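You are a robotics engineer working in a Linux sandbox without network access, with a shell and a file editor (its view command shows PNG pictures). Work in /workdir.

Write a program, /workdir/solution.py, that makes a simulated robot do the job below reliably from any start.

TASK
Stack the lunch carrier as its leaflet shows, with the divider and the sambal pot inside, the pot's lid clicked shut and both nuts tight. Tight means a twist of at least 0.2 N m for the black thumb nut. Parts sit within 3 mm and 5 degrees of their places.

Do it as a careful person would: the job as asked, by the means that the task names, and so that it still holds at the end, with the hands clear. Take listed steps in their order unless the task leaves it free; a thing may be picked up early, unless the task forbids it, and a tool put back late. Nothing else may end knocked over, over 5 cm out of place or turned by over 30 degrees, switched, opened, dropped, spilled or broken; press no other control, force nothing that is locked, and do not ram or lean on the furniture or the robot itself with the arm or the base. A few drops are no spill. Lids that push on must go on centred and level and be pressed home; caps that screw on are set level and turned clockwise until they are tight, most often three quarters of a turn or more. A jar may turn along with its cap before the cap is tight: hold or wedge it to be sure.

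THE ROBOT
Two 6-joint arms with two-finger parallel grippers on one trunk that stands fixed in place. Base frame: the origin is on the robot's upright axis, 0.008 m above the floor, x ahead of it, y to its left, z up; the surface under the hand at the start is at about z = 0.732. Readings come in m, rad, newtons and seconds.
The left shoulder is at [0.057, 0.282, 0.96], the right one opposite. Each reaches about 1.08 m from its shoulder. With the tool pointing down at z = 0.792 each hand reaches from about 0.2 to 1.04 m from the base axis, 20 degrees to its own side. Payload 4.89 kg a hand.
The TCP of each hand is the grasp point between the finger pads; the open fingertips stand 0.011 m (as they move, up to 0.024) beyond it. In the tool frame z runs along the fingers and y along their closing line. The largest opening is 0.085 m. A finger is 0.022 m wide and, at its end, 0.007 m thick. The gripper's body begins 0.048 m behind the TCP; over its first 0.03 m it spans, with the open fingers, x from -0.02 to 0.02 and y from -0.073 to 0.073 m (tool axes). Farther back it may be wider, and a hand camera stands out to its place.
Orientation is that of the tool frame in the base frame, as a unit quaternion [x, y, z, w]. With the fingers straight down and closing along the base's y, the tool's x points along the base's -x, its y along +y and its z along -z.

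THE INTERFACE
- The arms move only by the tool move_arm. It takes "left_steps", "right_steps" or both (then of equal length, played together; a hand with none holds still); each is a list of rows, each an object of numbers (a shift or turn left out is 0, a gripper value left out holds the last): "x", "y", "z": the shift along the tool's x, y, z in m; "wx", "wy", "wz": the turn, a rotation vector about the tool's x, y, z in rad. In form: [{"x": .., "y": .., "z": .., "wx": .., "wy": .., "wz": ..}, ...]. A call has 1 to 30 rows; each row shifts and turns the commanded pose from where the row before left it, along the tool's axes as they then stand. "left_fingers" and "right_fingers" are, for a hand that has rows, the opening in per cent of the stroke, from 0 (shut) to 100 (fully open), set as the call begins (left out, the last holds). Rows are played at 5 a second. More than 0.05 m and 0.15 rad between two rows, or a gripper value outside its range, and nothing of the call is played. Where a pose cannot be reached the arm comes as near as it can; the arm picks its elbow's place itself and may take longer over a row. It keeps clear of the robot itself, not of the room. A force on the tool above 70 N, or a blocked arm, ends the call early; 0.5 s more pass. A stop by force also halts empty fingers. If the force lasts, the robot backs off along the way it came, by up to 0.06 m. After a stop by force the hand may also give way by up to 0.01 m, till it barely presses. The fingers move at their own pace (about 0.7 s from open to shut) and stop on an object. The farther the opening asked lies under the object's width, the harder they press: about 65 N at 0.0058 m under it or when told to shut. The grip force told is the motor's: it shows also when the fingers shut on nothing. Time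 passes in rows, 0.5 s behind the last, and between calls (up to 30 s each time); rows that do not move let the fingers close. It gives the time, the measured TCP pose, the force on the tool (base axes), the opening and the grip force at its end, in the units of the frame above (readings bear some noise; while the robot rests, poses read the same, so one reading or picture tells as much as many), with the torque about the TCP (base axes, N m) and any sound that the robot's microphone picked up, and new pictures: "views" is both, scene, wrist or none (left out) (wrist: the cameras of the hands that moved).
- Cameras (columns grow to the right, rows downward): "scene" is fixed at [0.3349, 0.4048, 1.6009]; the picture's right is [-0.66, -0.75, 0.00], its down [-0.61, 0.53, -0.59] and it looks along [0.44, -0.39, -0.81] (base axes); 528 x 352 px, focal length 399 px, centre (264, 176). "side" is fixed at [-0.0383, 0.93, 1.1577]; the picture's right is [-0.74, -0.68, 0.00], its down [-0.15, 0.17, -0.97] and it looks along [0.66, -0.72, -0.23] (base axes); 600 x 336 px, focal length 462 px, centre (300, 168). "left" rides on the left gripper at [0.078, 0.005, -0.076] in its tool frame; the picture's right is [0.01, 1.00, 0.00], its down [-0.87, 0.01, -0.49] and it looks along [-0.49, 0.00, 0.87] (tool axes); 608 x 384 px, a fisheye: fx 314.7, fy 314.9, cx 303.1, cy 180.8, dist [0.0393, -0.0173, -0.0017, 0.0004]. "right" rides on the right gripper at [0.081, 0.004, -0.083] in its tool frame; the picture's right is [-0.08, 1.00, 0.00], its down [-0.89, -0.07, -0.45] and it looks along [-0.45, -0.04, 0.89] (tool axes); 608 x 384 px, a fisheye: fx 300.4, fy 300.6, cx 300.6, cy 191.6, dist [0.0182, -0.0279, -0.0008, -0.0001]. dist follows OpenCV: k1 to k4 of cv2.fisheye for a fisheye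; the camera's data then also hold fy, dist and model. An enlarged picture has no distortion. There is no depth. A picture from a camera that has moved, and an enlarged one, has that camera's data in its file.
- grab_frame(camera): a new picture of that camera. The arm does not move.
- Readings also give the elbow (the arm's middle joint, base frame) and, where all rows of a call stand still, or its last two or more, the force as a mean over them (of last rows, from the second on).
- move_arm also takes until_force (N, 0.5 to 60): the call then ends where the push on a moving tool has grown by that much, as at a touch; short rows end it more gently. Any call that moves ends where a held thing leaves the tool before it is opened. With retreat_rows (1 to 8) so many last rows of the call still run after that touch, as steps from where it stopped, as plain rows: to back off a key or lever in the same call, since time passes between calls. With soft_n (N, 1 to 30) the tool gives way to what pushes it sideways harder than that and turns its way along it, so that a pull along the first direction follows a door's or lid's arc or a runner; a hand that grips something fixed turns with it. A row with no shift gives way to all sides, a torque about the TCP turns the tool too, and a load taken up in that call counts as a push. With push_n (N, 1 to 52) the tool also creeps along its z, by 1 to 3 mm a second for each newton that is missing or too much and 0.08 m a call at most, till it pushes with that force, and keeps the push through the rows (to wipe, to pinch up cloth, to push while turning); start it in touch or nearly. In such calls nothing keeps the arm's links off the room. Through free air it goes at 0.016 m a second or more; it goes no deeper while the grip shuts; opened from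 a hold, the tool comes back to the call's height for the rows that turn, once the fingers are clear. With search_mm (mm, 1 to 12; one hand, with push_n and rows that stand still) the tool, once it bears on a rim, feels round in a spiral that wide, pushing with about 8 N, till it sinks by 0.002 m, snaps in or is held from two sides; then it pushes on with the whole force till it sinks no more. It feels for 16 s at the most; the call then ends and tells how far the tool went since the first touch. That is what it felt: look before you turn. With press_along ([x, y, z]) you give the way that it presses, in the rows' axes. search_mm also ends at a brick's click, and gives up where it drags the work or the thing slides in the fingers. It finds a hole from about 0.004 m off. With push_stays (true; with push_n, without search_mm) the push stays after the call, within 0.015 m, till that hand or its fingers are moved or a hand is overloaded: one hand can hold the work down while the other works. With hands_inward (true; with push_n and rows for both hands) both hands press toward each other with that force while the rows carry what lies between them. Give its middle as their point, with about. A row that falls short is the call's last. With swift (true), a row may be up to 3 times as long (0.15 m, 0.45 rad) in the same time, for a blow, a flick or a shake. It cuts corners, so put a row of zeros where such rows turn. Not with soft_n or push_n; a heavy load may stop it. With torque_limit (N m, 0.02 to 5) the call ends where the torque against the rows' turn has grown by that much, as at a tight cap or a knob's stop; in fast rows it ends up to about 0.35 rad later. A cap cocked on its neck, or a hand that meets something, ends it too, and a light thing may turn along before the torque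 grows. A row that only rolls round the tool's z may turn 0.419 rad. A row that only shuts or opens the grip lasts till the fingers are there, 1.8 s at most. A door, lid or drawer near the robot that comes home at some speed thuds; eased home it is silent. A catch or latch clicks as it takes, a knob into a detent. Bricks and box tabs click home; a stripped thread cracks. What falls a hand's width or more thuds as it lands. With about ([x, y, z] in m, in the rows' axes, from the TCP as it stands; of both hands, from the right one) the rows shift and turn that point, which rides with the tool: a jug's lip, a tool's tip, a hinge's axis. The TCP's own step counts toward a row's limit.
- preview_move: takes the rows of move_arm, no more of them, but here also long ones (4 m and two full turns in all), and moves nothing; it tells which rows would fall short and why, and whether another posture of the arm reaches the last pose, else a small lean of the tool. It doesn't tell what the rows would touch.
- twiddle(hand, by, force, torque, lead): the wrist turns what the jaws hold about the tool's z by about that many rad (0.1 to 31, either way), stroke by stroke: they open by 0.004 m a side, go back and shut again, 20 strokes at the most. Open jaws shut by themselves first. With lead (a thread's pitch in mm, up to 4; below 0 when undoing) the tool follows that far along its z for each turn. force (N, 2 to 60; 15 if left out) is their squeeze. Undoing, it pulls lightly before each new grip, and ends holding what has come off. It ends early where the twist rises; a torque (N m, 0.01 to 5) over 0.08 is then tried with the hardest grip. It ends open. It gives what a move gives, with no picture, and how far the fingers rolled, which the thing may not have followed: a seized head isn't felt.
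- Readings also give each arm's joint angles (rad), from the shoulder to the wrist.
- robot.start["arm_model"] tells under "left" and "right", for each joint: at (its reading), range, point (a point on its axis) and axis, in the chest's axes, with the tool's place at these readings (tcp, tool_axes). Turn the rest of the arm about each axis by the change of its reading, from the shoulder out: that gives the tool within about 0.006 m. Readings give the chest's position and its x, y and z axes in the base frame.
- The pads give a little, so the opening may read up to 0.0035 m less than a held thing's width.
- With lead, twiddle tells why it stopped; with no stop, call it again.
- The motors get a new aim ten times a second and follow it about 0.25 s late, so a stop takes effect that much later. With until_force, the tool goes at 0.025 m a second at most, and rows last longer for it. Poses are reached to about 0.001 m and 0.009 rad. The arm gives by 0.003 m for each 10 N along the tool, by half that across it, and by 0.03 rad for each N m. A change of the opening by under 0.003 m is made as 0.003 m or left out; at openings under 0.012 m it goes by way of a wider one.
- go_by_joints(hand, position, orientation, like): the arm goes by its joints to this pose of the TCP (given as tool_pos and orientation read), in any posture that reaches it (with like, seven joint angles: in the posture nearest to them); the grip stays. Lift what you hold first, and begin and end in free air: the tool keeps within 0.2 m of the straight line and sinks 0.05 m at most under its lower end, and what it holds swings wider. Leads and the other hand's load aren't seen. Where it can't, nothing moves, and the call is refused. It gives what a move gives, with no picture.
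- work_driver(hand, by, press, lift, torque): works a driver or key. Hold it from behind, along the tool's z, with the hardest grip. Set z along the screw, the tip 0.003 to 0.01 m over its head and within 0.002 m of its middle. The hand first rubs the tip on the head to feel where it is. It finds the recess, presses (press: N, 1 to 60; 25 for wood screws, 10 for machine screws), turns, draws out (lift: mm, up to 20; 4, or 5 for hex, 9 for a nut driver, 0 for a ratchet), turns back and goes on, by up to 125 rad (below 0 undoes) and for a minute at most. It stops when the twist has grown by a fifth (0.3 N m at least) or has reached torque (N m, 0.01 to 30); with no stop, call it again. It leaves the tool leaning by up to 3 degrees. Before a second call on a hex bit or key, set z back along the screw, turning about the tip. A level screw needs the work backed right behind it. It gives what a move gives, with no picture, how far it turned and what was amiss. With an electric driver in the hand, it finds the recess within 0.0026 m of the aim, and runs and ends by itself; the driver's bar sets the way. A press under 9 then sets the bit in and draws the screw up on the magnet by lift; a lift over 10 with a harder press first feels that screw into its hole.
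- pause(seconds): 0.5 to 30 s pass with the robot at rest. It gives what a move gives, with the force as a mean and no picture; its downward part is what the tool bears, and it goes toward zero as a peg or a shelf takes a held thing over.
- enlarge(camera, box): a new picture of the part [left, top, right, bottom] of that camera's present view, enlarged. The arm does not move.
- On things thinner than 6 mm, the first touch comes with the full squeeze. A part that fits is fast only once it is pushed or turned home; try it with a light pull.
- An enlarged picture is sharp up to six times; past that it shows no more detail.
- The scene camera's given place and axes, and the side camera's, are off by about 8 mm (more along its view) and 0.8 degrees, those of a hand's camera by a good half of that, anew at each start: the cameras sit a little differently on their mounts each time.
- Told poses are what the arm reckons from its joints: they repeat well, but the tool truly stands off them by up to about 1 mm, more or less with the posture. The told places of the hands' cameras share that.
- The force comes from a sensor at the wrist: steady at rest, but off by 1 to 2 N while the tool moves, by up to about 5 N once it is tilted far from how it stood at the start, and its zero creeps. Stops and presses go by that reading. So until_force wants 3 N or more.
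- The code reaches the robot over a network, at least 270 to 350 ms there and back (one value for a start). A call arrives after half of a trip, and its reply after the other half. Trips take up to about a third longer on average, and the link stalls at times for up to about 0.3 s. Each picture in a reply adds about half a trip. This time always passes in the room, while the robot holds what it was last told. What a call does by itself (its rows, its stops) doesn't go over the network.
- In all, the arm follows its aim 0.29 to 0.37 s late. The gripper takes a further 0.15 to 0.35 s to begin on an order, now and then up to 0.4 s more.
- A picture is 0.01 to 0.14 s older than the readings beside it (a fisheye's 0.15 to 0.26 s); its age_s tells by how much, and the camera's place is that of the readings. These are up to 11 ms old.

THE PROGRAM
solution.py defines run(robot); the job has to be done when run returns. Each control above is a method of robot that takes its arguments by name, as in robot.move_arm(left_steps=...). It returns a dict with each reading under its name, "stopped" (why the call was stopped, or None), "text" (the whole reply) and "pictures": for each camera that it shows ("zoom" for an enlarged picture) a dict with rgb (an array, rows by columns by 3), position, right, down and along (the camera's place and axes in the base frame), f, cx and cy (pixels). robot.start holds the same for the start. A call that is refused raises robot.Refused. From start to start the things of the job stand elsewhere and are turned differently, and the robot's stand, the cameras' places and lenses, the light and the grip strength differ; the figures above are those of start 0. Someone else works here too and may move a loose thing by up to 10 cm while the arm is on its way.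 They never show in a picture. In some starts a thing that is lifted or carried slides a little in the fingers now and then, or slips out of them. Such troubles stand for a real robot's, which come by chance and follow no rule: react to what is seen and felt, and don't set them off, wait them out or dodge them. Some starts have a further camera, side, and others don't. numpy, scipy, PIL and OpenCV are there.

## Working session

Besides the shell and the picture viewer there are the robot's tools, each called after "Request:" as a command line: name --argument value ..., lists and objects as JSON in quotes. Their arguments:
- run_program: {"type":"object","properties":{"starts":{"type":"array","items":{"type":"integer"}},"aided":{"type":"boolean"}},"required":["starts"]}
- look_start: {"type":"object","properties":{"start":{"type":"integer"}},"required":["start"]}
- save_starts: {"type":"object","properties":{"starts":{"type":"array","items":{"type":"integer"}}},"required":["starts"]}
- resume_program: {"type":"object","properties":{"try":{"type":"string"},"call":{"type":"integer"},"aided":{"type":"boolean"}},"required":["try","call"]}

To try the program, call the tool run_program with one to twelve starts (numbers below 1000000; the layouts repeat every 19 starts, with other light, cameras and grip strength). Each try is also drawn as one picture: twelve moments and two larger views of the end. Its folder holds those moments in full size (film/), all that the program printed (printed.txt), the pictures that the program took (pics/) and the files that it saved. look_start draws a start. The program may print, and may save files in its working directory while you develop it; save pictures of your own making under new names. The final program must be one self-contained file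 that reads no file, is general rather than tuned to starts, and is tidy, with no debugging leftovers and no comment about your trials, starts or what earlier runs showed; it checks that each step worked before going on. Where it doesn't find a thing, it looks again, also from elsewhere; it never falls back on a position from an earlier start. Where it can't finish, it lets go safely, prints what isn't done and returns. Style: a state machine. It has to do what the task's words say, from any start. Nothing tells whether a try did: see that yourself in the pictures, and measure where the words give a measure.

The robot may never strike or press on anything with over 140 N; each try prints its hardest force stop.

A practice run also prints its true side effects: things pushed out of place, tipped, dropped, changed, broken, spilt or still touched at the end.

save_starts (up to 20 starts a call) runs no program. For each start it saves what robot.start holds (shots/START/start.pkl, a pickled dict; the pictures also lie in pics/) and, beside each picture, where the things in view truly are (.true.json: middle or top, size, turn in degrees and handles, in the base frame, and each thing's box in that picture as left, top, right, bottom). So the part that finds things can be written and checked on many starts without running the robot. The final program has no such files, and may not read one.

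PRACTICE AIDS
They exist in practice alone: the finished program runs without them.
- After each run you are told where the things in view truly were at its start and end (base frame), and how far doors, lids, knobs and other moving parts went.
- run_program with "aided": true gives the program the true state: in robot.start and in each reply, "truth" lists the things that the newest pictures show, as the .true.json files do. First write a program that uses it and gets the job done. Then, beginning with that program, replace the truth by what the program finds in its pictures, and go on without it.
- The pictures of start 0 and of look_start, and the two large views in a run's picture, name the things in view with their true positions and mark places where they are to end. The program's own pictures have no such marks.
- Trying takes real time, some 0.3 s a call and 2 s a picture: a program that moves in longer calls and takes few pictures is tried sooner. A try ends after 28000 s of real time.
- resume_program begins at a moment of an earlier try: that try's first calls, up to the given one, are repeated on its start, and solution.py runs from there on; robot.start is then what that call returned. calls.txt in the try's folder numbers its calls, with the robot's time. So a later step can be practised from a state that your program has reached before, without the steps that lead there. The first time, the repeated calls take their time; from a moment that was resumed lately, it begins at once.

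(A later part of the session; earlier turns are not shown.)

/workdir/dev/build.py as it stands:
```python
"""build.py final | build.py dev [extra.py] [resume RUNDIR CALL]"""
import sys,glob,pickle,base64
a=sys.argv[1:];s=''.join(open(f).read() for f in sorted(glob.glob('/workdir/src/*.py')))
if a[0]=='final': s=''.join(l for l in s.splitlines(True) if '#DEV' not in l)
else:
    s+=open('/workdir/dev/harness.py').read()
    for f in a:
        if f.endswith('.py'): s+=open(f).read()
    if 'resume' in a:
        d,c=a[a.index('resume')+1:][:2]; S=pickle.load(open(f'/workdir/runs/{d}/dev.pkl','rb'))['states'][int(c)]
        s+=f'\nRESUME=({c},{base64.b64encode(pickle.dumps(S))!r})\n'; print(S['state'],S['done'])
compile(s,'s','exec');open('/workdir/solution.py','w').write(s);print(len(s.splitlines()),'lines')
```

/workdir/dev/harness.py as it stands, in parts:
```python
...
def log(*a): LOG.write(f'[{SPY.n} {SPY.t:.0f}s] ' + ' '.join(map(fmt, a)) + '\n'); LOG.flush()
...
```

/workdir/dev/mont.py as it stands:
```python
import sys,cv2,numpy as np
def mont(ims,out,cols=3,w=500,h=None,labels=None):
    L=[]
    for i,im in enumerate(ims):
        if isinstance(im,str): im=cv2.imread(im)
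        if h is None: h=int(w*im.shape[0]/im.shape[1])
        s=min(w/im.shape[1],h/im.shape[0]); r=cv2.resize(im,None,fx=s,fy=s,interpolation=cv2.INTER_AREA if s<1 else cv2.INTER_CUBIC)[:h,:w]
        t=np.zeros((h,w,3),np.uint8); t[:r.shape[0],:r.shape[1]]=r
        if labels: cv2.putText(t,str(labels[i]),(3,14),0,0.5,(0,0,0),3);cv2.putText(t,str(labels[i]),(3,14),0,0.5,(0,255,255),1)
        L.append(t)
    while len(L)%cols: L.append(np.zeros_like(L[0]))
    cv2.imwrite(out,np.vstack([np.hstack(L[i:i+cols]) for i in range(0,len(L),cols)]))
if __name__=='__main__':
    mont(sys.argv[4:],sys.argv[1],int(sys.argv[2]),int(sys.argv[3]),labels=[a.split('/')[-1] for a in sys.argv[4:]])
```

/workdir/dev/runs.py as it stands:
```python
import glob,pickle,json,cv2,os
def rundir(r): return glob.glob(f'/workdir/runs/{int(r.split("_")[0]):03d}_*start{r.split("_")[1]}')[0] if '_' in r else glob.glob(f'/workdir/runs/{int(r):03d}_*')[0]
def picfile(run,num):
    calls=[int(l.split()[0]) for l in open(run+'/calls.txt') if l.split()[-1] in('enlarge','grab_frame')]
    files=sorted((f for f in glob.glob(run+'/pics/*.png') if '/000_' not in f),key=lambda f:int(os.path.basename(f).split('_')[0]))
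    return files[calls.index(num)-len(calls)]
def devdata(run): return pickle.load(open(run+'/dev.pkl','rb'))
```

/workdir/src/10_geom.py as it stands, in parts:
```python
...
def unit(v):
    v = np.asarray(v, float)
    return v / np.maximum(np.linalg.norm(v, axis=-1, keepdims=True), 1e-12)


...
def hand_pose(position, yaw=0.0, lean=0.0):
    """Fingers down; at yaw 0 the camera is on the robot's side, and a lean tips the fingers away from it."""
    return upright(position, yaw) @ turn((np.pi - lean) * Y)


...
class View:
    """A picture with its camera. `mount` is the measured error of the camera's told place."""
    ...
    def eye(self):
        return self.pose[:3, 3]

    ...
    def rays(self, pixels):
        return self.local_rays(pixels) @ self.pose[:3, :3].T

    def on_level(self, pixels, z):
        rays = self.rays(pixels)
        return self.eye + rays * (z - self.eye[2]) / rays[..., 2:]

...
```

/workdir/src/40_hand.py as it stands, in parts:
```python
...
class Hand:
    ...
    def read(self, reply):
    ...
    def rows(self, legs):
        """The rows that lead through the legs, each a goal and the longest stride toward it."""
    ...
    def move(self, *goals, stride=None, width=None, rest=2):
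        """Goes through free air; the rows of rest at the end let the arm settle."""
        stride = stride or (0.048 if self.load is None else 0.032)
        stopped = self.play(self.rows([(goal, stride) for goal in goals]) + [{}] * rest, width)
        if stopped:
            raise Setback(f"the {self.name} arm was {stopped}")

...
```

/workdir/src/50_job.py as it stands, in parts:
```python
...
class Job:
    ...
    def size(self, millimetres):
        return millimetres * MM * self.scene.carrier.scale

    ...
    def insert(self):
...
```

```bash
cd /workdir && for s in 1 3 8 14; do echo == $s; grep -E " (start|tw|off|inserted) (yaw|True|False)|twiddle" runs/012_start$s/log.txt | sed -E "s/\{'hand[^}]*\}//; s/\"right joints allow[^]]*\]//; s/ +/ /g" | cut -c1-330; done
```

```text
== 1
[70 135s] inserted True 7.54
[73 137s] start yaw -0.06 z 948.70 [0.5 0.3 0.3] [ 0.14 0.01 -0.01] [([0.616, 0.029, 0.923], 54.0, 0), ([0.462, -0.21, 0.754], 103.0, 0)]
[74 155s] . twiddle [614.3 28.8 948.6] F[-0.1, 0.5, 0.4] T[-0.06, -0.03, -0.01] o39.2 g0.0 {'stops so far': 2, 'fingers rolled': 3.002, 'strokes': 3}
[76 157s] tw yaw -0.96 z 948.70 [0.1 0.3 0.4] [-0.04 0.01 -0.02] [([0.614, 0.029, 0.923], -118.0, 0), ([0.462, -0.21, 0.754], 103.0, 0)]
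[77 174s] . twiddle [613.9 29.2 948.1] F[0.3, 0.4, 0.1] T[-0.05, 0.03, 0.0] o38.5 g0.1 {'stops so far': 2, 'fingers rolled': 3.002, 'strokes': 2}
[79 176s] tw yaw -1.87 z 948.10 [0.2 0.4 0.1] [-0.05 0.02 0.01] [([0.614, 0.029, 0.922], 70.0, 0), ([0.462, -0.21, 0.754], 103.0, 0)]
[80 202s] . twiddle [613.5 29.5 948.5] F[0.0, 0.3, 0.0] T[-0.04, -0.01, -0.01] o39.2 g0.0 {'stops so far': 2, 'fingers rolled': 3.002, 'strokes': 3}
[82 204s] tw yaw -1.73 z 948.50 [0.1 0.1 0. ] [0. 0.01 0. ] [([0.613, 0.029, 0.922], -101.0, 0), ([0.462, -0.21, 0.754], 103.0, 0)]
[83 230s] . twiddle [613.2 29.1 949.1] F[0.2, 0.1, 0.1] T[-0.01, 0.02, -0.01] o40.0 g0.1 {'stops so far': 2, 'fingers rolled': 3.002, 'strokes': 3}
[85 232s] tw yaw -1.59 z 949.20 [-0.1 -0.2 0. ] [ 0.02 -0.03 -0.01] [([0.613, 0.03, 0.921], 87.0, 0), ([0.462, -0.21, 0.754], 103.0, 0)]
[89 237s] off yaw -1.59 z 998.40 [ 0. -0.2 -0.6] [ 0.01 0. -0.03] [([0.613, 0.03, 0.921], 87.0, 0), ([0.462, -0.21, 0.754], 103.0, 0)]
== 3
[61 123s] inserted True 5.63
[64 125s] start yaw 0.06 z 941.00 [ 0.4 -0.9 -0.1] [0.12 0.07 0.02] [([0.518, -0.327, 0.742], -86.0, 0), ([0.732, -0.035, 0.915], 116.0, 0)]
[65 145s] . twiddle [726.6 -34. 946.9] F[0.4, -1.0, 0.2] T[0.17, 0.04, 0.03] o0.0 g69.2 {'stopped': 'the grip shut on nothing', 'fingers rolled': 2.269, 'strokes': 2}
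[67 147s] tw yaw -0.11 z 946.90 [ 0.5 -1. -0.4] [0.17 0.07 0.03] [([0.518, -0.327, 0.742], -86.0, 0), ([0.737, -0.033, 0.915], -23.0, 0)]
[68 149s] . twiddle [726.7 -34. 946.9] F[0.3, -0.8, -0.1] T[0.15, 0.04, 0.02] o0.0 g69.3 {'stopped': 'the jaws are shut, and hold nothing'}
[70 151s] tw yaw -0.11 z 946.90 [ 0.4 -1. -0.2] [0.18 0.04 0.03] [([0.518, -0.327, 0.742], -86.0, 0), ([0.737, -0.033, 0.915], -23.0, 0)]
[71 154s] . twiddle [726.7 -34. 946.9] F[0.4, -0.8, -0.3] T[0.16, 0.05, 0.02] o0.0 g69.2 {'stopped': 'the jaws are shut, and hold nothing'}
[73 156s] tw yaw -0.11 z 946.90 [ 0.4 -1. -0.3] [0.17 0.06 0.03] [([0.518, -0.327, 0.742], -86.0, 0), ([0.737, -0.033, 0.915], -23.0, 0)]
[74 158s] . twiddle [726.7 -34. 946.9] F[0.4, -1.0, -0.1] T[0.18, 0.06, 0.03] o0.0 g69.2 {'stopped': 'the jaws are shut, and hold nothing'}
[76 160s] tw yaw -0.11 z 946.90 [ 0.4 -1. -0.2] [0.18 0.06 0.03] [([0.518, -0.327, 0.742], -86.0, 0), ([0.737, -0.033, 0.915], -23.0, 0)]
[80 165s] off yaw -0.11 z 996.60 [ 0.7 -0.8 -0.6] [0.12 0.07 0.02] [([0.518, -0.327, 0.742], -86.0, 0), ([0.737, -0.033, 0.915], -25.0, 0)]
== 8
[61 118s] inserted True 5.76
[64 121s] start yaw 0.09 z 940.20 [0.1 0.2 0.1] [0.02 0. 0.01] [([0.663, -0.002, 0.915], -61.0, 0), ([0.599, -0.29, 0.752], -6.0, 0)]
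[65 138s] . twiddle [662.8 -1.2 940. ] F[0.2, -0.1, 0.0] T[0.02, 0.02, 0.0] o36.9 g0.2 {'fingers rolled': 3.002, 'strokes': 3}
[67 140s] tw yaw -0.82 z 940.00 [ 0.3 -0.3 -0.2] [0.03 0.04 0.01] [([0.662, 0.0, 0.914], 126.0, 0), ([0.599, -0.29, 0.752], -6.0, 0)]
[68 157s] . twiddle [663.4 -1.3 940. ] F[0.2, 0.0, -0.2] T[0.01, 0.02, -0.01] o38.7 g0.0 {'fingers rolled': 3.002, 'strokes': 2}
[70 159s] tw yaw -1.73 z 940.00 [ 0. -0.1 -0.6] [ 0.02 0. -0.01] [([0.663, -0.001, 0.914], -45.0, 0), ([0.599, -0.29, 0.752], -6.0, 0)]
[71 184s] . twiddle [663.1 -1.1 939.9] F[0.2, -0.3, 0.0] T[0.04, 0.01, -0.01] o38.7 g0.0 {'fingers rolled': 3.002, 'strokes': 3}
[73 186s] tw yaw -0.55 z 939.90 [ 0. -0.3 0. ] [ 0.04 -0.02 -0.02] [([0.662, 0.0, 0.914], 143.0, 0), ([0.599, -0.29, 0.752], -6.0, 0)]
[74 204s] . twiddle [663.6 -0.5 940.1] F[0.3, 0.0, 0.1] T[0.01, 0.02, -0.01] o38.7 g0.0 {'fingers rolled': 3.002, 'strokes': 3}
[76 206s] tw yaw -1.45 z 940.10 [0. 0. 0.] [ 0.02 -0.01 -0.01] [([0.664, -0.001, 0.913], -29.0, 0), ([0.599, -0.29, 0.752], -6.0, 0)]
[80 210s] off yaw -1.45 z 989.80 [ 0.5 -0.5 -0.4] [ 0.08 0.06 -0.02] [([0.664, -0.001, 0.913], -29.0, 0), ([0.599, -0.29, 0.752], -6.0, 0)]
== 14
[61 119s] inserted True 15.77
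[64 121s] start yaw 0.03 z 943.70 [-0.5 1. 0.2] [-0.15 -0.08 0. ] [([0.625, -0.312, 0.752], -82.0, 0), ([0.627, -0.019, 0.919], -44.0, 0)]
[65 142s] . twiddle [626.8 -19.6 940.1] F[-0.7, 0.5, 0.7] T[-0.05, -0.11, 0.01] o0.0 g54.4 {'stopped': 'the grip shut on nothing', 'fingers rolled': 2.269, 'strokes': 2}
[67 144s] tw yaw -0.14 z 940.10 [0. 0.6 0.7] [-0.08 -0.01 0. ] [([0.625, -0.312, 0.752], -82.0, 0), ([0.626, -0.019, 0.909], -173.0, 0)]
[68 146s] . twiddle [626.8 -19.6 940.1] F[-0.3, 0.5, 0.8] T[-0.06, -0.05, 0.0] o0.0 g54.0 {'stopped': 'the jaws are shut, and hold nothing'}
[70 148s] tw yaw -0.14 z 940.10 [-0.1 0.5 0.6] [-0.06 -0.03 0. ] [([0.625, -0.312, 0.752], -82.0, 0), ([0.626, -0.019, 0.909], -173.0, 0)]
[71 150s] . twiddle [626.8 -19.6 940.1] F[-0.3, 0.1, 0.7] T[0.0, -0.06, 0.0] o0.0 g53.5 {'stopped': 'the jaws are shut, and hold nothing'}
[73 152s] tw yaw -0.14 z 940.10 [-0.2 0.3 0.8] [-0.02 -0.03 0.01] [([0.625, -0.312, 0.752], -82.0, 0), ([0.626, -0.019, 0.909], -173.0, 0)]
[74 154s] . twiddle [626.8 -19.6 940.1] F[-0.3, 0.0, 0.7] T[0.02, -0.05, 0.0] o0.0 g53.5 {'stopped': 'the jaws are shut, and hold nothing'}
[76 156s] tw yaw -0.14 z 940.10 [-0.5 0.3 0.8] [-0.04 -0.08 0. ] [([0.625, -0.312, 0.752], -82.0, 0), ([0.626, -0.019, 0.909], -173.0, 0)]
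[80 162s] off yaw -0.14 z 990.50 [-0.1 0.4 0. ] [-0.06 -0.02 -0.02] [([0.625, -0.312, 0.752], -82.0, 0), ([0.626, -0.019, 0.909], -173.0, 0)]
```

```bash
cd /workdir && for s in 1 3 8 14; do echo == $s; grep SQ runs/012_start$s/log.txt | awk '{printf "%s %s:%s/%s%s ", ($6=="0.00"?"\n"$4:""), $6,$10-$8,$12,($13=="None"?"":$13)}'; echo; done; W=230 dev/lg 12 1 'CALIB' 'FIND_CARRIER' | tail -32
```

```text
== 1

sambal 0.00:0.3/0.30  0.50:-0.5/1.90  1.00:0.2/1.20  1.50:-0.1/3.60  2.00:0.3/5.30  2.50:0.8/7.30  3.00:1.2/13.90  3.50:1.7/11.50  4.00:1.9/14.70  4.50:2.4/17.30  5.00:2.9/24.70  5.50:2.7/25.60  6.00:3.2/32.30  6.50:3.6/35.80 
orange 0.00:0.3/0.10  0.50:0.3/0.00  1.00:-0.1/1.00  1.50:0.6/7.00  2.00:1/9.40  2.50:1.5/23.90  3.00:2.3/25.10  3.50:2.8/19.80  4.00:3.3/32.10  4.50:3.8/35.80  5.00:4.3/44.30  5.50:4.8/43.90  6.00:5.3/54.50  6.50:5.8/54.90 
== 3

sambal 0.00:-0.8/0.10  0.50:0.4/0.00  1.00:0/2.30  1.50:0.1/4.20  2.00:0.9/5.60  2.50:0.9/6.40  3.00:9.8/0.10crack 
orange 0.00:-0.8/0.10  0.50:0.4/0.20  1.00:0/4.30  1.50:0.4/7.30  2.00:0.4/21.60  2.50:1.4/23.30  3.00:1.9/20.80  3.50:2.4/24.50  4.00:3.2/25.50  4.50:3.4/33.10  5.00:4.2/41.00  5.50:4.7/50.20  6.00:5.2/49.30  6.50:5.3/49.00 
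== 8

sambal 0.00:-0.1/0.00  0.50:-0.1/0.20  1.00:-0.4/1.80  1.50:0.5/3.10  2.00:0.2/4.30  2.50:0.7/5.40  3.00:1.8/8.10  3.50:2/9.70  4.00:2.8/10.50  4.50:3.3/12.40  5.00:3.2/17.50  5.50:4/19.50  6.00:4.5/23.20  6.50:5/23.90 
orange 0.00:-0.1/0.00  0.50:-0.1/3.20  1.00:0.2/4.50  1.50:0.2/17.30  2.00:2/18.00  2.50:2.5/18.50  3.00:2.4/17.40  3.50:3.5/18.00  4.00:4.3/19.10  4.50:3.9/24.30  5.00:5/29.20  5.50:4.9/28.90  6.00:6/29.00  6.50:5.6/39.10 
== 14

sambal 0.00:0.1/0.00  0.50:-0.5/0.90  1.00:0.4/1.40  1.50:0.1/2.50  2.00:0.4/5.00  2.50:0.9/5.10  3.00:1.7/7.60  3.50:2.2/10.20  4.00:3.2/12.20  4.50:2.9/13.40  5.00:3.1/17.20  5.50:3.9/18.60  6.00:4.4/19.80  6.50:4.9/20.10 
orange 0.00:0.4/0.10  0.50:0.4/4.80  1.00:0.4/5.90  1.50:1/16.40  2.00:2.1/17.50  2.50:1.8/14.20  3.00:2/13.50  3.50:2.5/18.70  4.00:3.3/19.30  4.50:3.8/25.60  5.00:5.1/26.90  5.50:5.6/31.80  6.00:6.4/34.00  6.50:6.3/39.30 
[0 0s] ===== CALIBRATE divider cpu 0
[1 3s] . {right: 8} [463.3 -429.4 1053.] F[0.1 -0.2 -0.2] T[0.03 0.0 0.01] o85.1 g0.2 {stopped: stopped in row 8 (right hand): the arm was blocked (forearm on something outside); the commanded pose is now the measured one stops so
[1 3s] SETBACK the right arm was stopped in row 8 (right hand): the arm was blocked (forearm on something outside); the commanded pose is now the measured one
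[1 3s] ===== CALIBRATE divider cpu 0
[2 5s] . {right: 1} [461.8 -442.5 1052.2] F[0.2 -0.1 -0.3] T[0.02 0.03 0.01] o85.1 g0.0 {stopped: stopped in row 1 (right hand): the arm was blocked (forearm on something outside); the commanded pose is now the measured one stops 
[2 5s] SETBACK the right arm was stopped in row 1 (right hand): the arm was blocked (forearm on something outside); the commanded pose is now the measured one
[2 5s] ===== CALIBRATE divider cpu 0
[3 7s] . {left: 5} [466.3 293.7 1045.2] F[0.2 -0.1 1.0] T[0.01 0.01 0.0] o85.1 g0.0 {stops so far: 2}
[5 10s] . {left: 8} [726.5 252.9 1044.1] F[-0.1 1.0 0.6] T[-0.18 -0.01 0.0] o85.1 g0.0 {stops so far: 2}
[7 13s] . {left: 10} [466.2 -5.7 1046.2] F[0.1 0.7 -0.2] T[-0.11 0.02 0.0] o85.1 g0.0 {stops so far: 2}
[9 16s] . {left: 6} [646.4 -26.3 1044.8] F[-0.1 1.0 0.0] T[-0.15 -0.03 0.01] o85.1 g0.0 {stops so far: 2}
[12 19s] . {left: 4} [646.3 -26. 1010.] F[0.0 0.2 -0.1] T[-0.02 -0.01 0.02] o85.1 g0.0 {stops so far: 2}
[14 22s] . {left: 10} [646.8 -25.8 1010.1] F[-0.1 0.1 0.1] T[-0.02 -0.02 0.02] o85.1 g0.1 {stops so far: 2}
[16 29s] . {left: 25} [646.4 -25.9 1010.5] F[0.1 0.5 -0.3] T[-0.07 0.02 0.0] o85.1 g0.1 {stops so far: 2}
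[18 32s] . {left: 10} [646.1 -25.5 1009.7] F[-0.2 0.5 0.5] T[-0.07 -0.03 0.01] o85.1 g0.0 {stops so far: 2}
[19 32s] calibrate 0.94 3602
[20 38s] . {left: 11} [462.5 459.2 1051.6] F[-0.4 0.5 -0.1] T[-0.06 -0.06 0.0] o85.1 g0.1 {stops so far: 2}
[21 40s] . {right: 6} [465.9 -293.8 1044.9] F[-0.3 -0.2 -0.3] T[0.03 -0.07 0.0] o85.1 g0.1 {stops so far: 2}
[23 43s] . {right: 8} [727.4 -254.2 1044.4] F[-0.7 -0.1 -0.2] T[0.0 -0.11 -0.01] o85.1 g0.1 {stops so far: 2}
[25 46s] . {right: 10} [466.8 6.5 1044.3] F[-0.3 -0.6 -0.3] T[0.09 -0.05 -0.01] o85.1 g0.1 {stops so far: 2}
[27 49s] . {right: 6} [646.6 27. 1045.6] F[-0.7 0.4 -0.2] T[-0.05 -0.11 0.0] o85.1 g0.1 {stops so far: 2}
[30 52s] . {right: 4} [646.5 26.8 1009.9] F[-0.4 0.1 0.4] T[-0.01 -0.08 0.02] o85.1 g0.1 {stops so far: 2}
[32 55s] . {right: 10} [646.5 26.8 1009.9] F[0.1 0.4 0.2] T[-0.05 0.0 0.0] o85.1 g0.0 {stops so far: 2}
[34 62s] . {right: 25} [646.4 26.9 1009.9] F[0.2 0.3 0.0] T[-0.05 0.02 0.01] o85.1 g0.0 {stops so far: 2}
[36 65s] . {right: 10} [646.3 26.9 1010.] F[-0.2 0.2 -0.2] T[-0.03 -0.02 0.01] o85.1 g0.1 {stops so far: 2}
[37 65s] calibrate 0.98 3572
[37 65s] ===== FIND_CARRIER divider cpu 5
```

```bash
cd /workdir
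python - <<'E'
import sys;sys.path.insert(0,'dev')
from mont import mont
import glob
fs=[(glob.glob(f'shots/{s}/pics/*scene.png')+[None])[0] for s in range(19)]
print(fs[:2]); mont([f for f in fs if f],'/tmp/v/a.png',5,320,labels=list(range(19)))
E
grep -B3 -A1 "crack" runs/012_start3/log.txt | cut -c1-330; grep -E "^(right|left)_elbow|^---" runs/012_start1/text.txt | head -9
```

```text
['shots/0/pics/000_scene.png', 'shots/1/pics/000_scene.png']
[99 201s]    . move_arm {'right_steps': 1, 'right_fingers': 46.56} [503.6 -90.6 769.3] F[0.1, -0.3, 0.6] T[0.09, 0.01, 0.02] o40.8 g6.4 
[99 201s] SQ sambal pot 2.50 off 0.33 over 1.23 g 6.40 None [-52.0]
[100 203s]    . move_arm {'right_steps': 1, 'right_fingers': 50.91} [503.6 -90.6 768.8] F[0.3, -0.3, 0.2] T[0.06, 0.03, 0.03] o43.2 g0.1 
[101 206s]    . move_arm {'right_steps': 1, 'right_fingers': 45.97} [503.8 -90.7 768.5] F[0.3, -0.5, 0.1] T[0.1, 0.02, 0.01] o48.8 g0.1 {'stopped': 'stopped in row 1 (right hand): the held thing left the tool; the commanded pose is now the measured one', 'heard': 'crack', 'stopped in row 1 (right hand)': 'the held thing left the
[101 206s] SQ sambal pot 3.00 off -0.07 over 9.73 g 0.10 crack [-52.0]
[102 207s]    . move_arm {'right_steps': 1, 'right_fingers': 63.62} [503.7 -90.7 768.7] F[0.2, -0.4, 0.1] T[0.09, -0.01, 0.02] o54.8 g0.1 
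--- 1
left_elbow: [0.0162, 0.4152, 1.383]
right_elbow: [-0.035, -0.3761, 1.3723]
--- 2
left_elbow: [0.017, 0.415, 1.3829]
right_elbow: [-0.034, -0.3729, 1.3718]
--- 3
left_elbow: [-0.0179, 0.411, 1.3781]
right_elbow: [-0.034, -0.3729, 1.3718]
```

View /tmp/v/a.png

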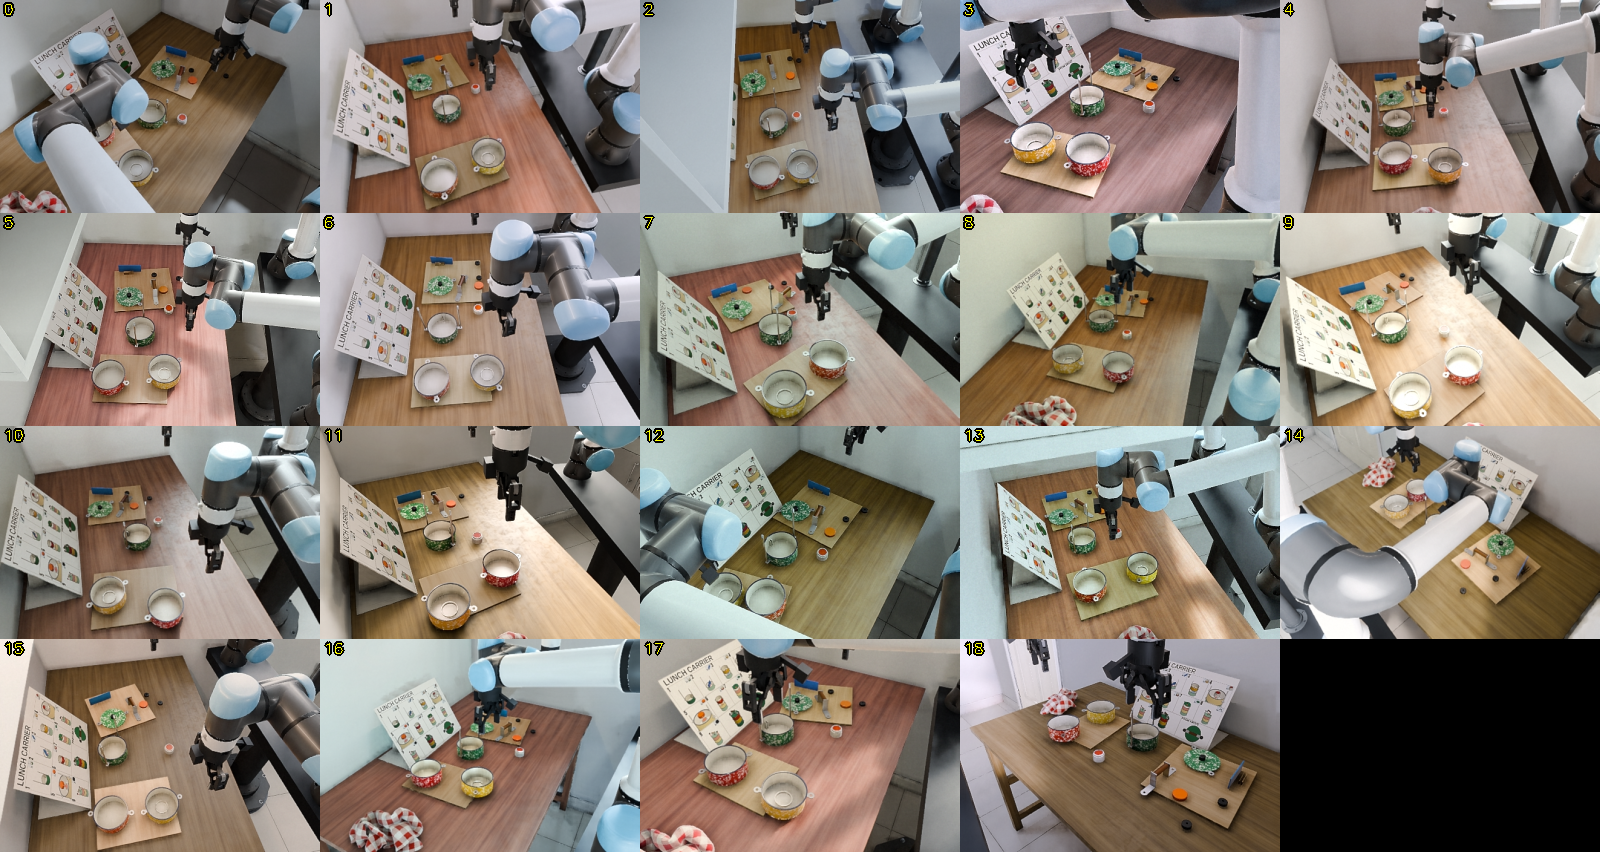

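View /workdir/runs/012_start1/film.png

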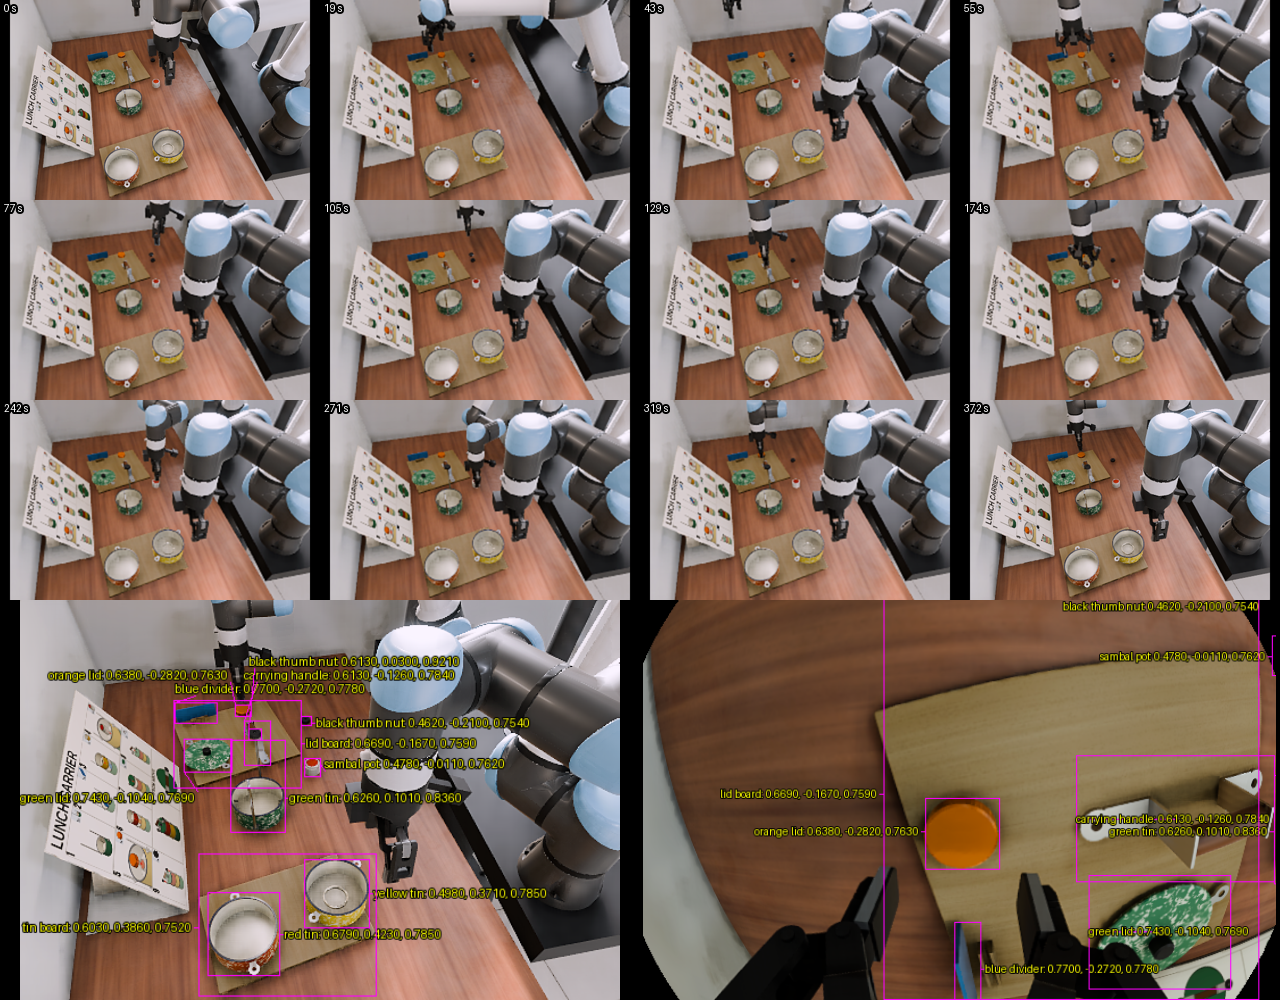

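```bash
cd /workdir && python - <<'E'
import json,glob,numpy as np,sys
sys.path.insert(0,'dev')
from mont import mont
T=json.load(open('dev/truth.json'))
for s in range(19):
    tw=lf=None
    for f in glob.glob(f'shots/{s}/pics/*.true.json'):
        d=json.load(open(f)); d=d if isinstance(d,list) else d.get('things',d)
        for t in d:
            if 'towel' in t['name']: tw=t
            if 'leaflet' in t['name']: lf=t
    t=T[str(s)]
    print(s,tw and tw['centre'][:2],lf and (lf['centre'][:2],lf['yaw']),'car',t['green tin']['centre'][:2],'miny',min(v['centre'][1] for v in t.values()),'maxx',max(v['centre'][0] for v in t.values()))
fs=sorted(glob.glob('shots/*/pics/*side.png'))[:9]
mont(fs+['shots/2/pics/000_scene.png','shots/5/pics/000_scene.png','shots/13/pics/000_scene.png'],'/tmp/v/a.png',3,528,352,labels=[f.split('/')[1] for f in fs]+[2,5,13])
E
```

```text
0 [0.735, 0.608] None car [0.782, 0.053] miny -0.378 maxx 0.999
1 None None car [0.626, 0.101] miny -0.283 maxx 0.77
2 None None car [0.771, 0.032] miny -0.4 maxx 0.846
3 [0.619, 0.585] ([0.917, 0.054], -85.0) car [0.695, 0.03] miny -0.344 maxx 0.917
4 [0.642, 0.572] ([0.987, 0.071], -80.0) car [0.775, 0.032] miny -0.39 maxx 0.987
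5 None None car [0.742, 0.056] miny -0.358 maxx 0.873
6 None None car [0.784, -0.062] miny -0.476 maxx 0.865
7 [0.703, 0.586] ([0.97, 0.039], -89.0) car [0.668, 0.025] miny -0.324 maxx 0.97
8 None None car [0.727, 0.029] miny -0.29 maxx 0.813
9 None None car [0.73, 0.043] miny -0.335 maxx 0.828
10 [0.725, 0.528] None car [0.748, -0.045] miny -0.368 maxx 0.92
11 [0.672, 0.524] None car [0.83, -0.03] miny -0.375 maxx 0.974
12 [0.718, 0.603] None car [0.736, 0.059] miny -0.356 maxx 0.825
13 [0.642, 0.595] ([0.993, 0.099], -79.0) car [0.767, 0.045] miny -0.331 maxx 0.993
14 [0.625, 0.582] ([0.928, 0.054], -85.0) car [0.611, 0.052] miny -0.351 maxx 0.928
15 None None car [0.811, -0.006] miny -0.329 maxx 0.856
16 None None car [0.772, 0.076] miny -0.311 maxx 0.864
17 None None car [0.715, 0.008] miny -0.356 maxx 0.771
18 None None car [0.813, 0.059] miny -0.357 maxx 0.922
```

View /tmp/v/a.png

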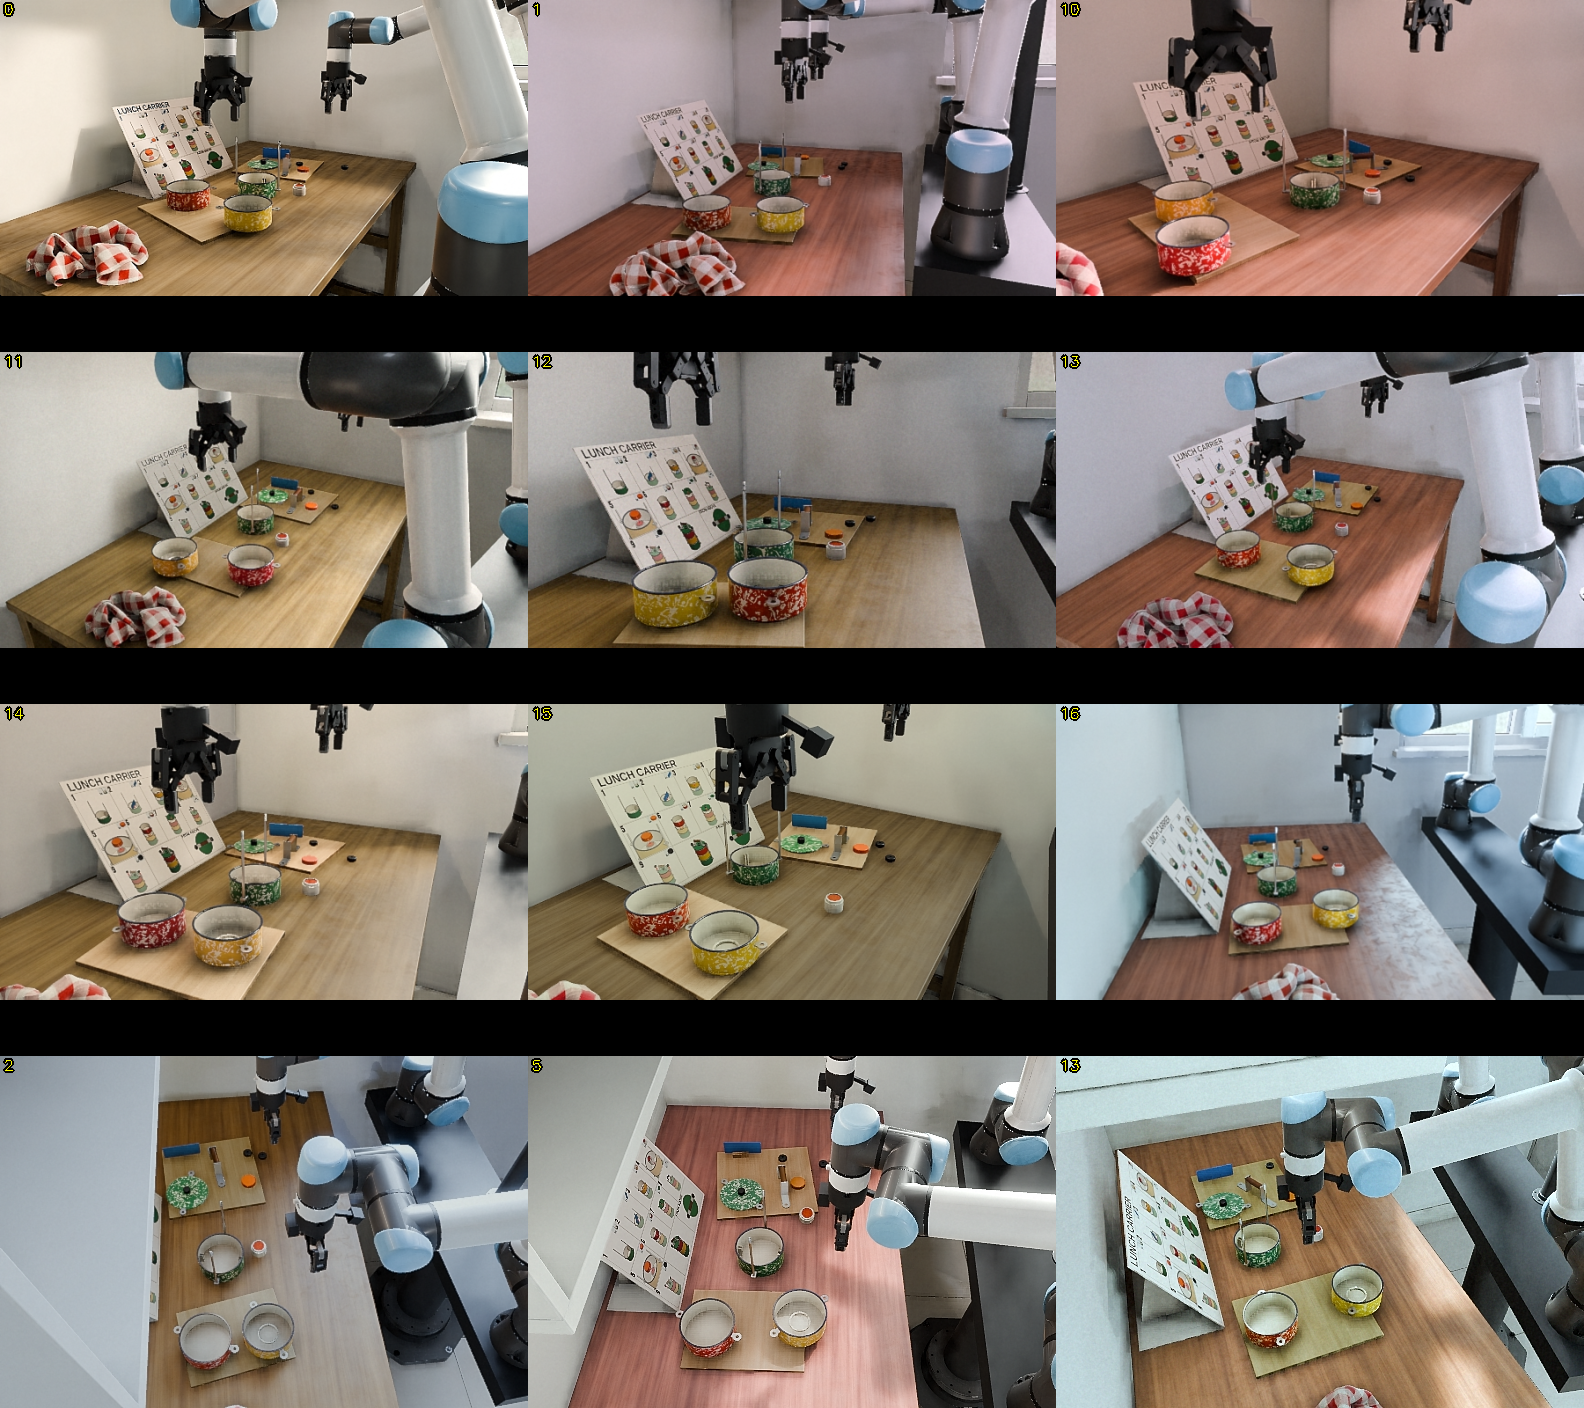

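```bash
cd /workdir && export OMP_NUM_THREADS=1 OPENBLAS_NUM_THREADS=1 && python - <<'E'
exec(open('dev/lib.py').read())
T=json.load(open('dev/truth.json'))
def V(s,c):
    v=View(pickle.load(open(f'shots/{s}/start.pkl','rb'))['pictures'][c]); v.k=1/min(528/v.size[0],352/v.size[1]); v.t=T[str(s)]['green tin']['foot_top_z'][0]; return v
np.set_printoptions(precision=3)
for s,c,px in [(0,'side',[(250,146),(416,163)]),(1,'side',[(733-528,140),(902-528,151)]),(10,'side',[(1328-1056,128),(1540-1056,161)]),(12,'side',[(955-528,508-352)]),(13,'side',[(1464-1056,480-352)]),(14,'side',[(238,810-704),(440,835-704)]),(15,'side',[(770-528,792-704),(1000-528,832-704)]),(16,'side',[(1366-1056,824-704)]),(2,'scene',[(325,1092-1056)]),(5,'scene',[(668-528,1105-1056),(882-528,1110-1056)])]:
    v=V(s,c); print(s,v.eye,v.on_level(np.array(px)*v.k,v.t)[:,:2].round(2).tolist())
for s,px in [(2,[(160,0),(147,352)]),(5,[(690-528,0),(572-528,275)])]:
    v=V(s,'scene')
    for z in (1.3,1.4,1.5,1.6): print(s,z,v.on_level(np.array(px)*v.k,z)[:,:2].round(2).tolist())
v=V(12,'side');r=v.rays(np.array([1003-528,410-352])*v.k)
for y in (-.6,-.65,-.7): print('sill',v.eye+r*(y-v.eye[1])/r[1])
for s in range(19):
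    st=pickle.load(open(f'shots/{s}/start.pkl','rb'));print(s,st['right_tool_pos'],st['left_tool_pos'],end='; ')
E
```

```text
0 [-0.038  0.93   1.158] [[1.28, -0.41], [0.57, -0.64]]
1 [0.159 1.277 1.185] [[1.1, -0.54], [0.27, -0.58]]
10 [0.057 0.529 1.112] [[1.28, -0.54], [0.53, -0.74]]
12 [0.371 0.849 1.087] [[0.32, -0.61]]
13 [-0.017  0.964  1.375] [[0.45, -0.7]]
14 [0.168 0.759 1.153] [[1.13, -0.63], [0.31, -0.69]]
15 [0.277 0.741 1.233] [[1.14, -0.59], [0.29, -0.6]]
16 [0.635 1.238 1.333] [[0.4, -0.6]]
2 [0.762 0.739 1.958] [[0.3, -0.63]]
5 [0.544 0.845 1.851] [[1.21, -0.6], [0.41, -0.67]]
2 1.3 [[0.83, -0.18], [0.89, 0.56]]
2 1.4 [[0.82, -0.04], [0.87, 0.58]]
2 1.5 [[0.81, 0.1], [0.85, 0.61]]
2 1.6 [[0.8, 0.24], [0.83, 0.64]]
5 1.3 [[0.87, -0.03], [0.86, 0.6]]
5 1.4 [[0.81, 0.13], [0.8, 0.64]]
5 1.5 [[0.75, 0.29], [0.74, 0.69]]
5 1.6 [[0.69, 0.45], [0.69, 0.73]]
sill [ 0.206 -0.6    1.07 ]
sill [ 0.2   -0.65   1.069]
sill [ 0.195 -0.7    1.069]
0 [0.6661, -0.1961, 0.9863] [0.7004, 0.2708, 1.0031]; 1 [0.5448, -0.1312, 1.1035] [0.4953, 0.2627, 1.0722]; 2 [0.5808, -0.2099, 1.0144] [0.5837, 0.2437, 1.1068]; 3 [0.6122, -0.2664, 1.0138] [0.6207, 0.2703, 1.0187]; 4 [0.6162, -0.2487, 1.0504] [0.6138, 0.2167, 0.9913]; 5 [0.5711, -0.2659, 1.0006] [0.5286, 0.1873, 1.0552]; 6 [0.5717, -0.3456, 1.1015] [0.6154, 0.153, 1.0941]; 7 [0.5169, -0.2172, 1.0591] [0.5971, 0.2227, 0.9913]; 8 [0.6958, -0.3024, 1.0454] [0.5057, 0.2428, 1.0794]; 9 [0.5919, -0.24, 1.0595] [0.5552, 0.2752, 1.0996]; 10 [0.6119, -0.2606, 1.0887] [0.5599, 0.2626, 1.0174]; 11 [0.6566, -0.3288, 1.0885] [0.6454, 0.2689, 1.1102]; 12 [0.6428, -0.2822, 1.0981] [0.6873, 0.4021, 1.0704]; 13 [0.6653, -0.2832, 1.0737] [0.6615, 0.2422, 1.0083]; 14 [0.5328, -0.1762, 1.0589] [0.6101, 0.2579, 0.9986]; 15 [0.5698, -0.2833, 1.0617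] [0.566, 0.3156, 1.047]; 16 [0.5355, -0.1672, 1.0796] [0.548, 0.2539, 1.0486]; 17 [0.5219, -0.2047, 1.0343] [0.5685, 0.2932, 1.0954]; 18 [0.5645, -0.2197, 1.0943] [0.5, 0.2546, 1.0755]; 
```

```bash
cd /workdir && cat > dev/x_room.py <<'E'

def EXPERIMENT(job, state):
    h = job.hands['left']; r = job.robot; P = []
    for p in [(0.6, 0.2, 1.1), (0.6, 0.2, 1.3), (0.55, 0.2, 1.55)]:
        h.move(hand_pose(p, 0, 1.25)); P.append(r.grab_frame(camera='left')['pictures']['left'])
    pickle.dump(P, open('room.pkl', 'wb'))
    h.move(hand_pose((0.5, 0.3, 1.1)))
    h = job.hands['right']
    h.move(hand_pose((0.6, -0.1, 1.0)))
    for y, z, lean in [(0.05, 0.95, 0), (0.1, 1.0, 0), (0.08, 0.95, 0.4), (-0.25, 0.8, 0)]:
        for x in np.arange(0.74, 1.05, 0.005):
            pose = hand_pose((x, y, z), 0.55 if lean else 0, lean)
            wrist = pose[:3, 3] - 0.242 * pose[:3, 2] - h.shoulder
            bearing = np.arctan2(wrist[1], wrist[0]) + h.side * np.arcsin(min(0.135 / np.hypot(*wrist[:2]), 1))
            across = np.array([-np.sin(bearing), np.cos(bearing), 0])
            span = wrist - 0.1 * unit(np.cross(pose[:3, 2], across)); s = np.linalg.norm(span - across * (span @ across))
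            if 0.797 < s < 0.822: log('PV', x, y, z, lean, f'{s:.4f}', r.preview_move(right_steps=h.rows([(pose, 0.04)]))['text'][:200].replace('\n', '|'))
E
python dev/build.py dev dev/x_room.py
```

```text
1552 lines
```

Request:
run_program --starts '[18]' --aided true

```text
start 18: the program ran to its end; ended at 23 s after 32 calls; force stops 0; side effects: none; picture: runs/013_start18/film.png
truly, at the start (base frame, m): green tin middle [0.813, 0.059, 0.837], turned -163.0 degrees; blue divider middle [0.922, -0.31, 0.773], turned 105.0 degrees; yellow tin middle [0.776, 0.327, 0.781], turned 154.0 degrees; sambal pot middle [0.604, 0.066, 0.756], turned -15.0 degrees; red tin middle [0.569, 0.29, 0.781], turned 62.0 degrees; green lid middle [0.907, -0.178, 0.764], turned 64.0 degrees; carrying handle middle [0.703, -0.167, 0.78], turned -169.0 degrees; orange lid middle [0.71, -0.257, 0.756], turned -44.0 degrees; black thumb nut middle [0.646, -0.348, 0.747], turned -35.0 degrees; black thumb nut middle [0.792, -0.357, 0.758], turned -143.0 degrees; tin board middle [0.706, 0.279, 0.745], turned -72.0 degrees; lid board middle [0.834, -0.236, 0.752], turned -73.0 degrees
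truly, at the end (base frame, m): green tin middle [0.813, 0.059, 0.837], turned -163.0 degrees; blue divider middle [0.922, -0.31, 0.773], turned 105.0 degrees; yellow tin middle [0.776, 0.327, 0.781], turned 154.0 degrees; sambal pot middle [0.604, 0.066, 0.756], turned -15.0 degrees; red tin middle [0.569, 0.29, 0.781], turned 62.0 degrees; green lid middle [0.907, -0.178, 0.764], turned 64.0 degrees; carrying handle middle [0.703, -0.167, 0.78], turned -169.0 degrees; orange lid middle [0.71, -0.257, 0.756], turned -44.0 degrees; black thumb nut middle [0.646, -0.348, 0.747], turned -35.0 degrees; black thumb nut middle [0.792, -0.357, 0.758], turned -143.0 degrees; lid board middle [0.834, -0.236, 0.752], turned -73.0 degrees; tin board middle [0.706, 0.279, 0.745], turned -72.0 degrees
```

```bash
cd /workdir && grep PV runs/013_start18/log.txt | cut -c10-150; python dev/mont.py /tmp/v/a.png 3 608 $(ls runs/013_start18/pics/*left.png | grep -v 000_)
```

```text
V 0.80 0.05 0.95 0 0.8007 every row is in reach
PV 0.81 0.05 0.95 0 0.8048 every row is in reach
PV 0.81 0.05 0.95 0 0.8089 every row is in reach
PV 0.82 0.05 0.95 0 0.8130 every row is in reach
PV 0.82 0.05 0.95 0 0.8171 every row is in reach
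PV 0.83 0.05 0.95 0 0.8212 every row is in reach
PV 0.74 0.10 1.00 0 0.7970 every row is in reach
PV 0.74 0.10 1.00 0 0.8008 every row is in reach
PV 0.75 0.10 1.00 0 0.8046 every row is in reach
PV 0.76 0.10 1.00 0 0.8084 every row is in reach
PV 0.76 0.10 1.00 0 0.8122 every row is in reach
PV 0.77 0.10 1.00 0 0.8160 every row is in reach
PV 0.77 0.10 1.00 0 0.8198 every row is in reach
PV 0.90 0.08 0.95 0.40 0.8000 every row is in reach
PV 0.91 0.08 0.95 0.40 0.8043 every row is in reach
PV 0.91 0.08 0.95 0.40 0.8085 every row is in reach
PV 0.92 0.08 0.95 0.40 0.8128 every row is in reach
PV 0.92 0.08 0.95 0.40 0.8171 every row is in reach
PV 0.93 0.08 0.95 0.40 0.8213 right hand would fall short: row 10 (row 10: joint 3 at its end (1 is at the shoulder); short by 0.006 m and 0.
PV 0.95 -0.25 0.80 0 0.8003 every row is in reach
PV 0.96 -0.25 0.80 0 0.8052 every row is in reach
PV 0.96 -0.25 0.80 0 0.8102 every row is in reach
PV 0.97 -0.25 0.80 0 0.8151 every row is in reach
PV 0.97 -0.25 0.80 0 0.8201 every row is in reach
```

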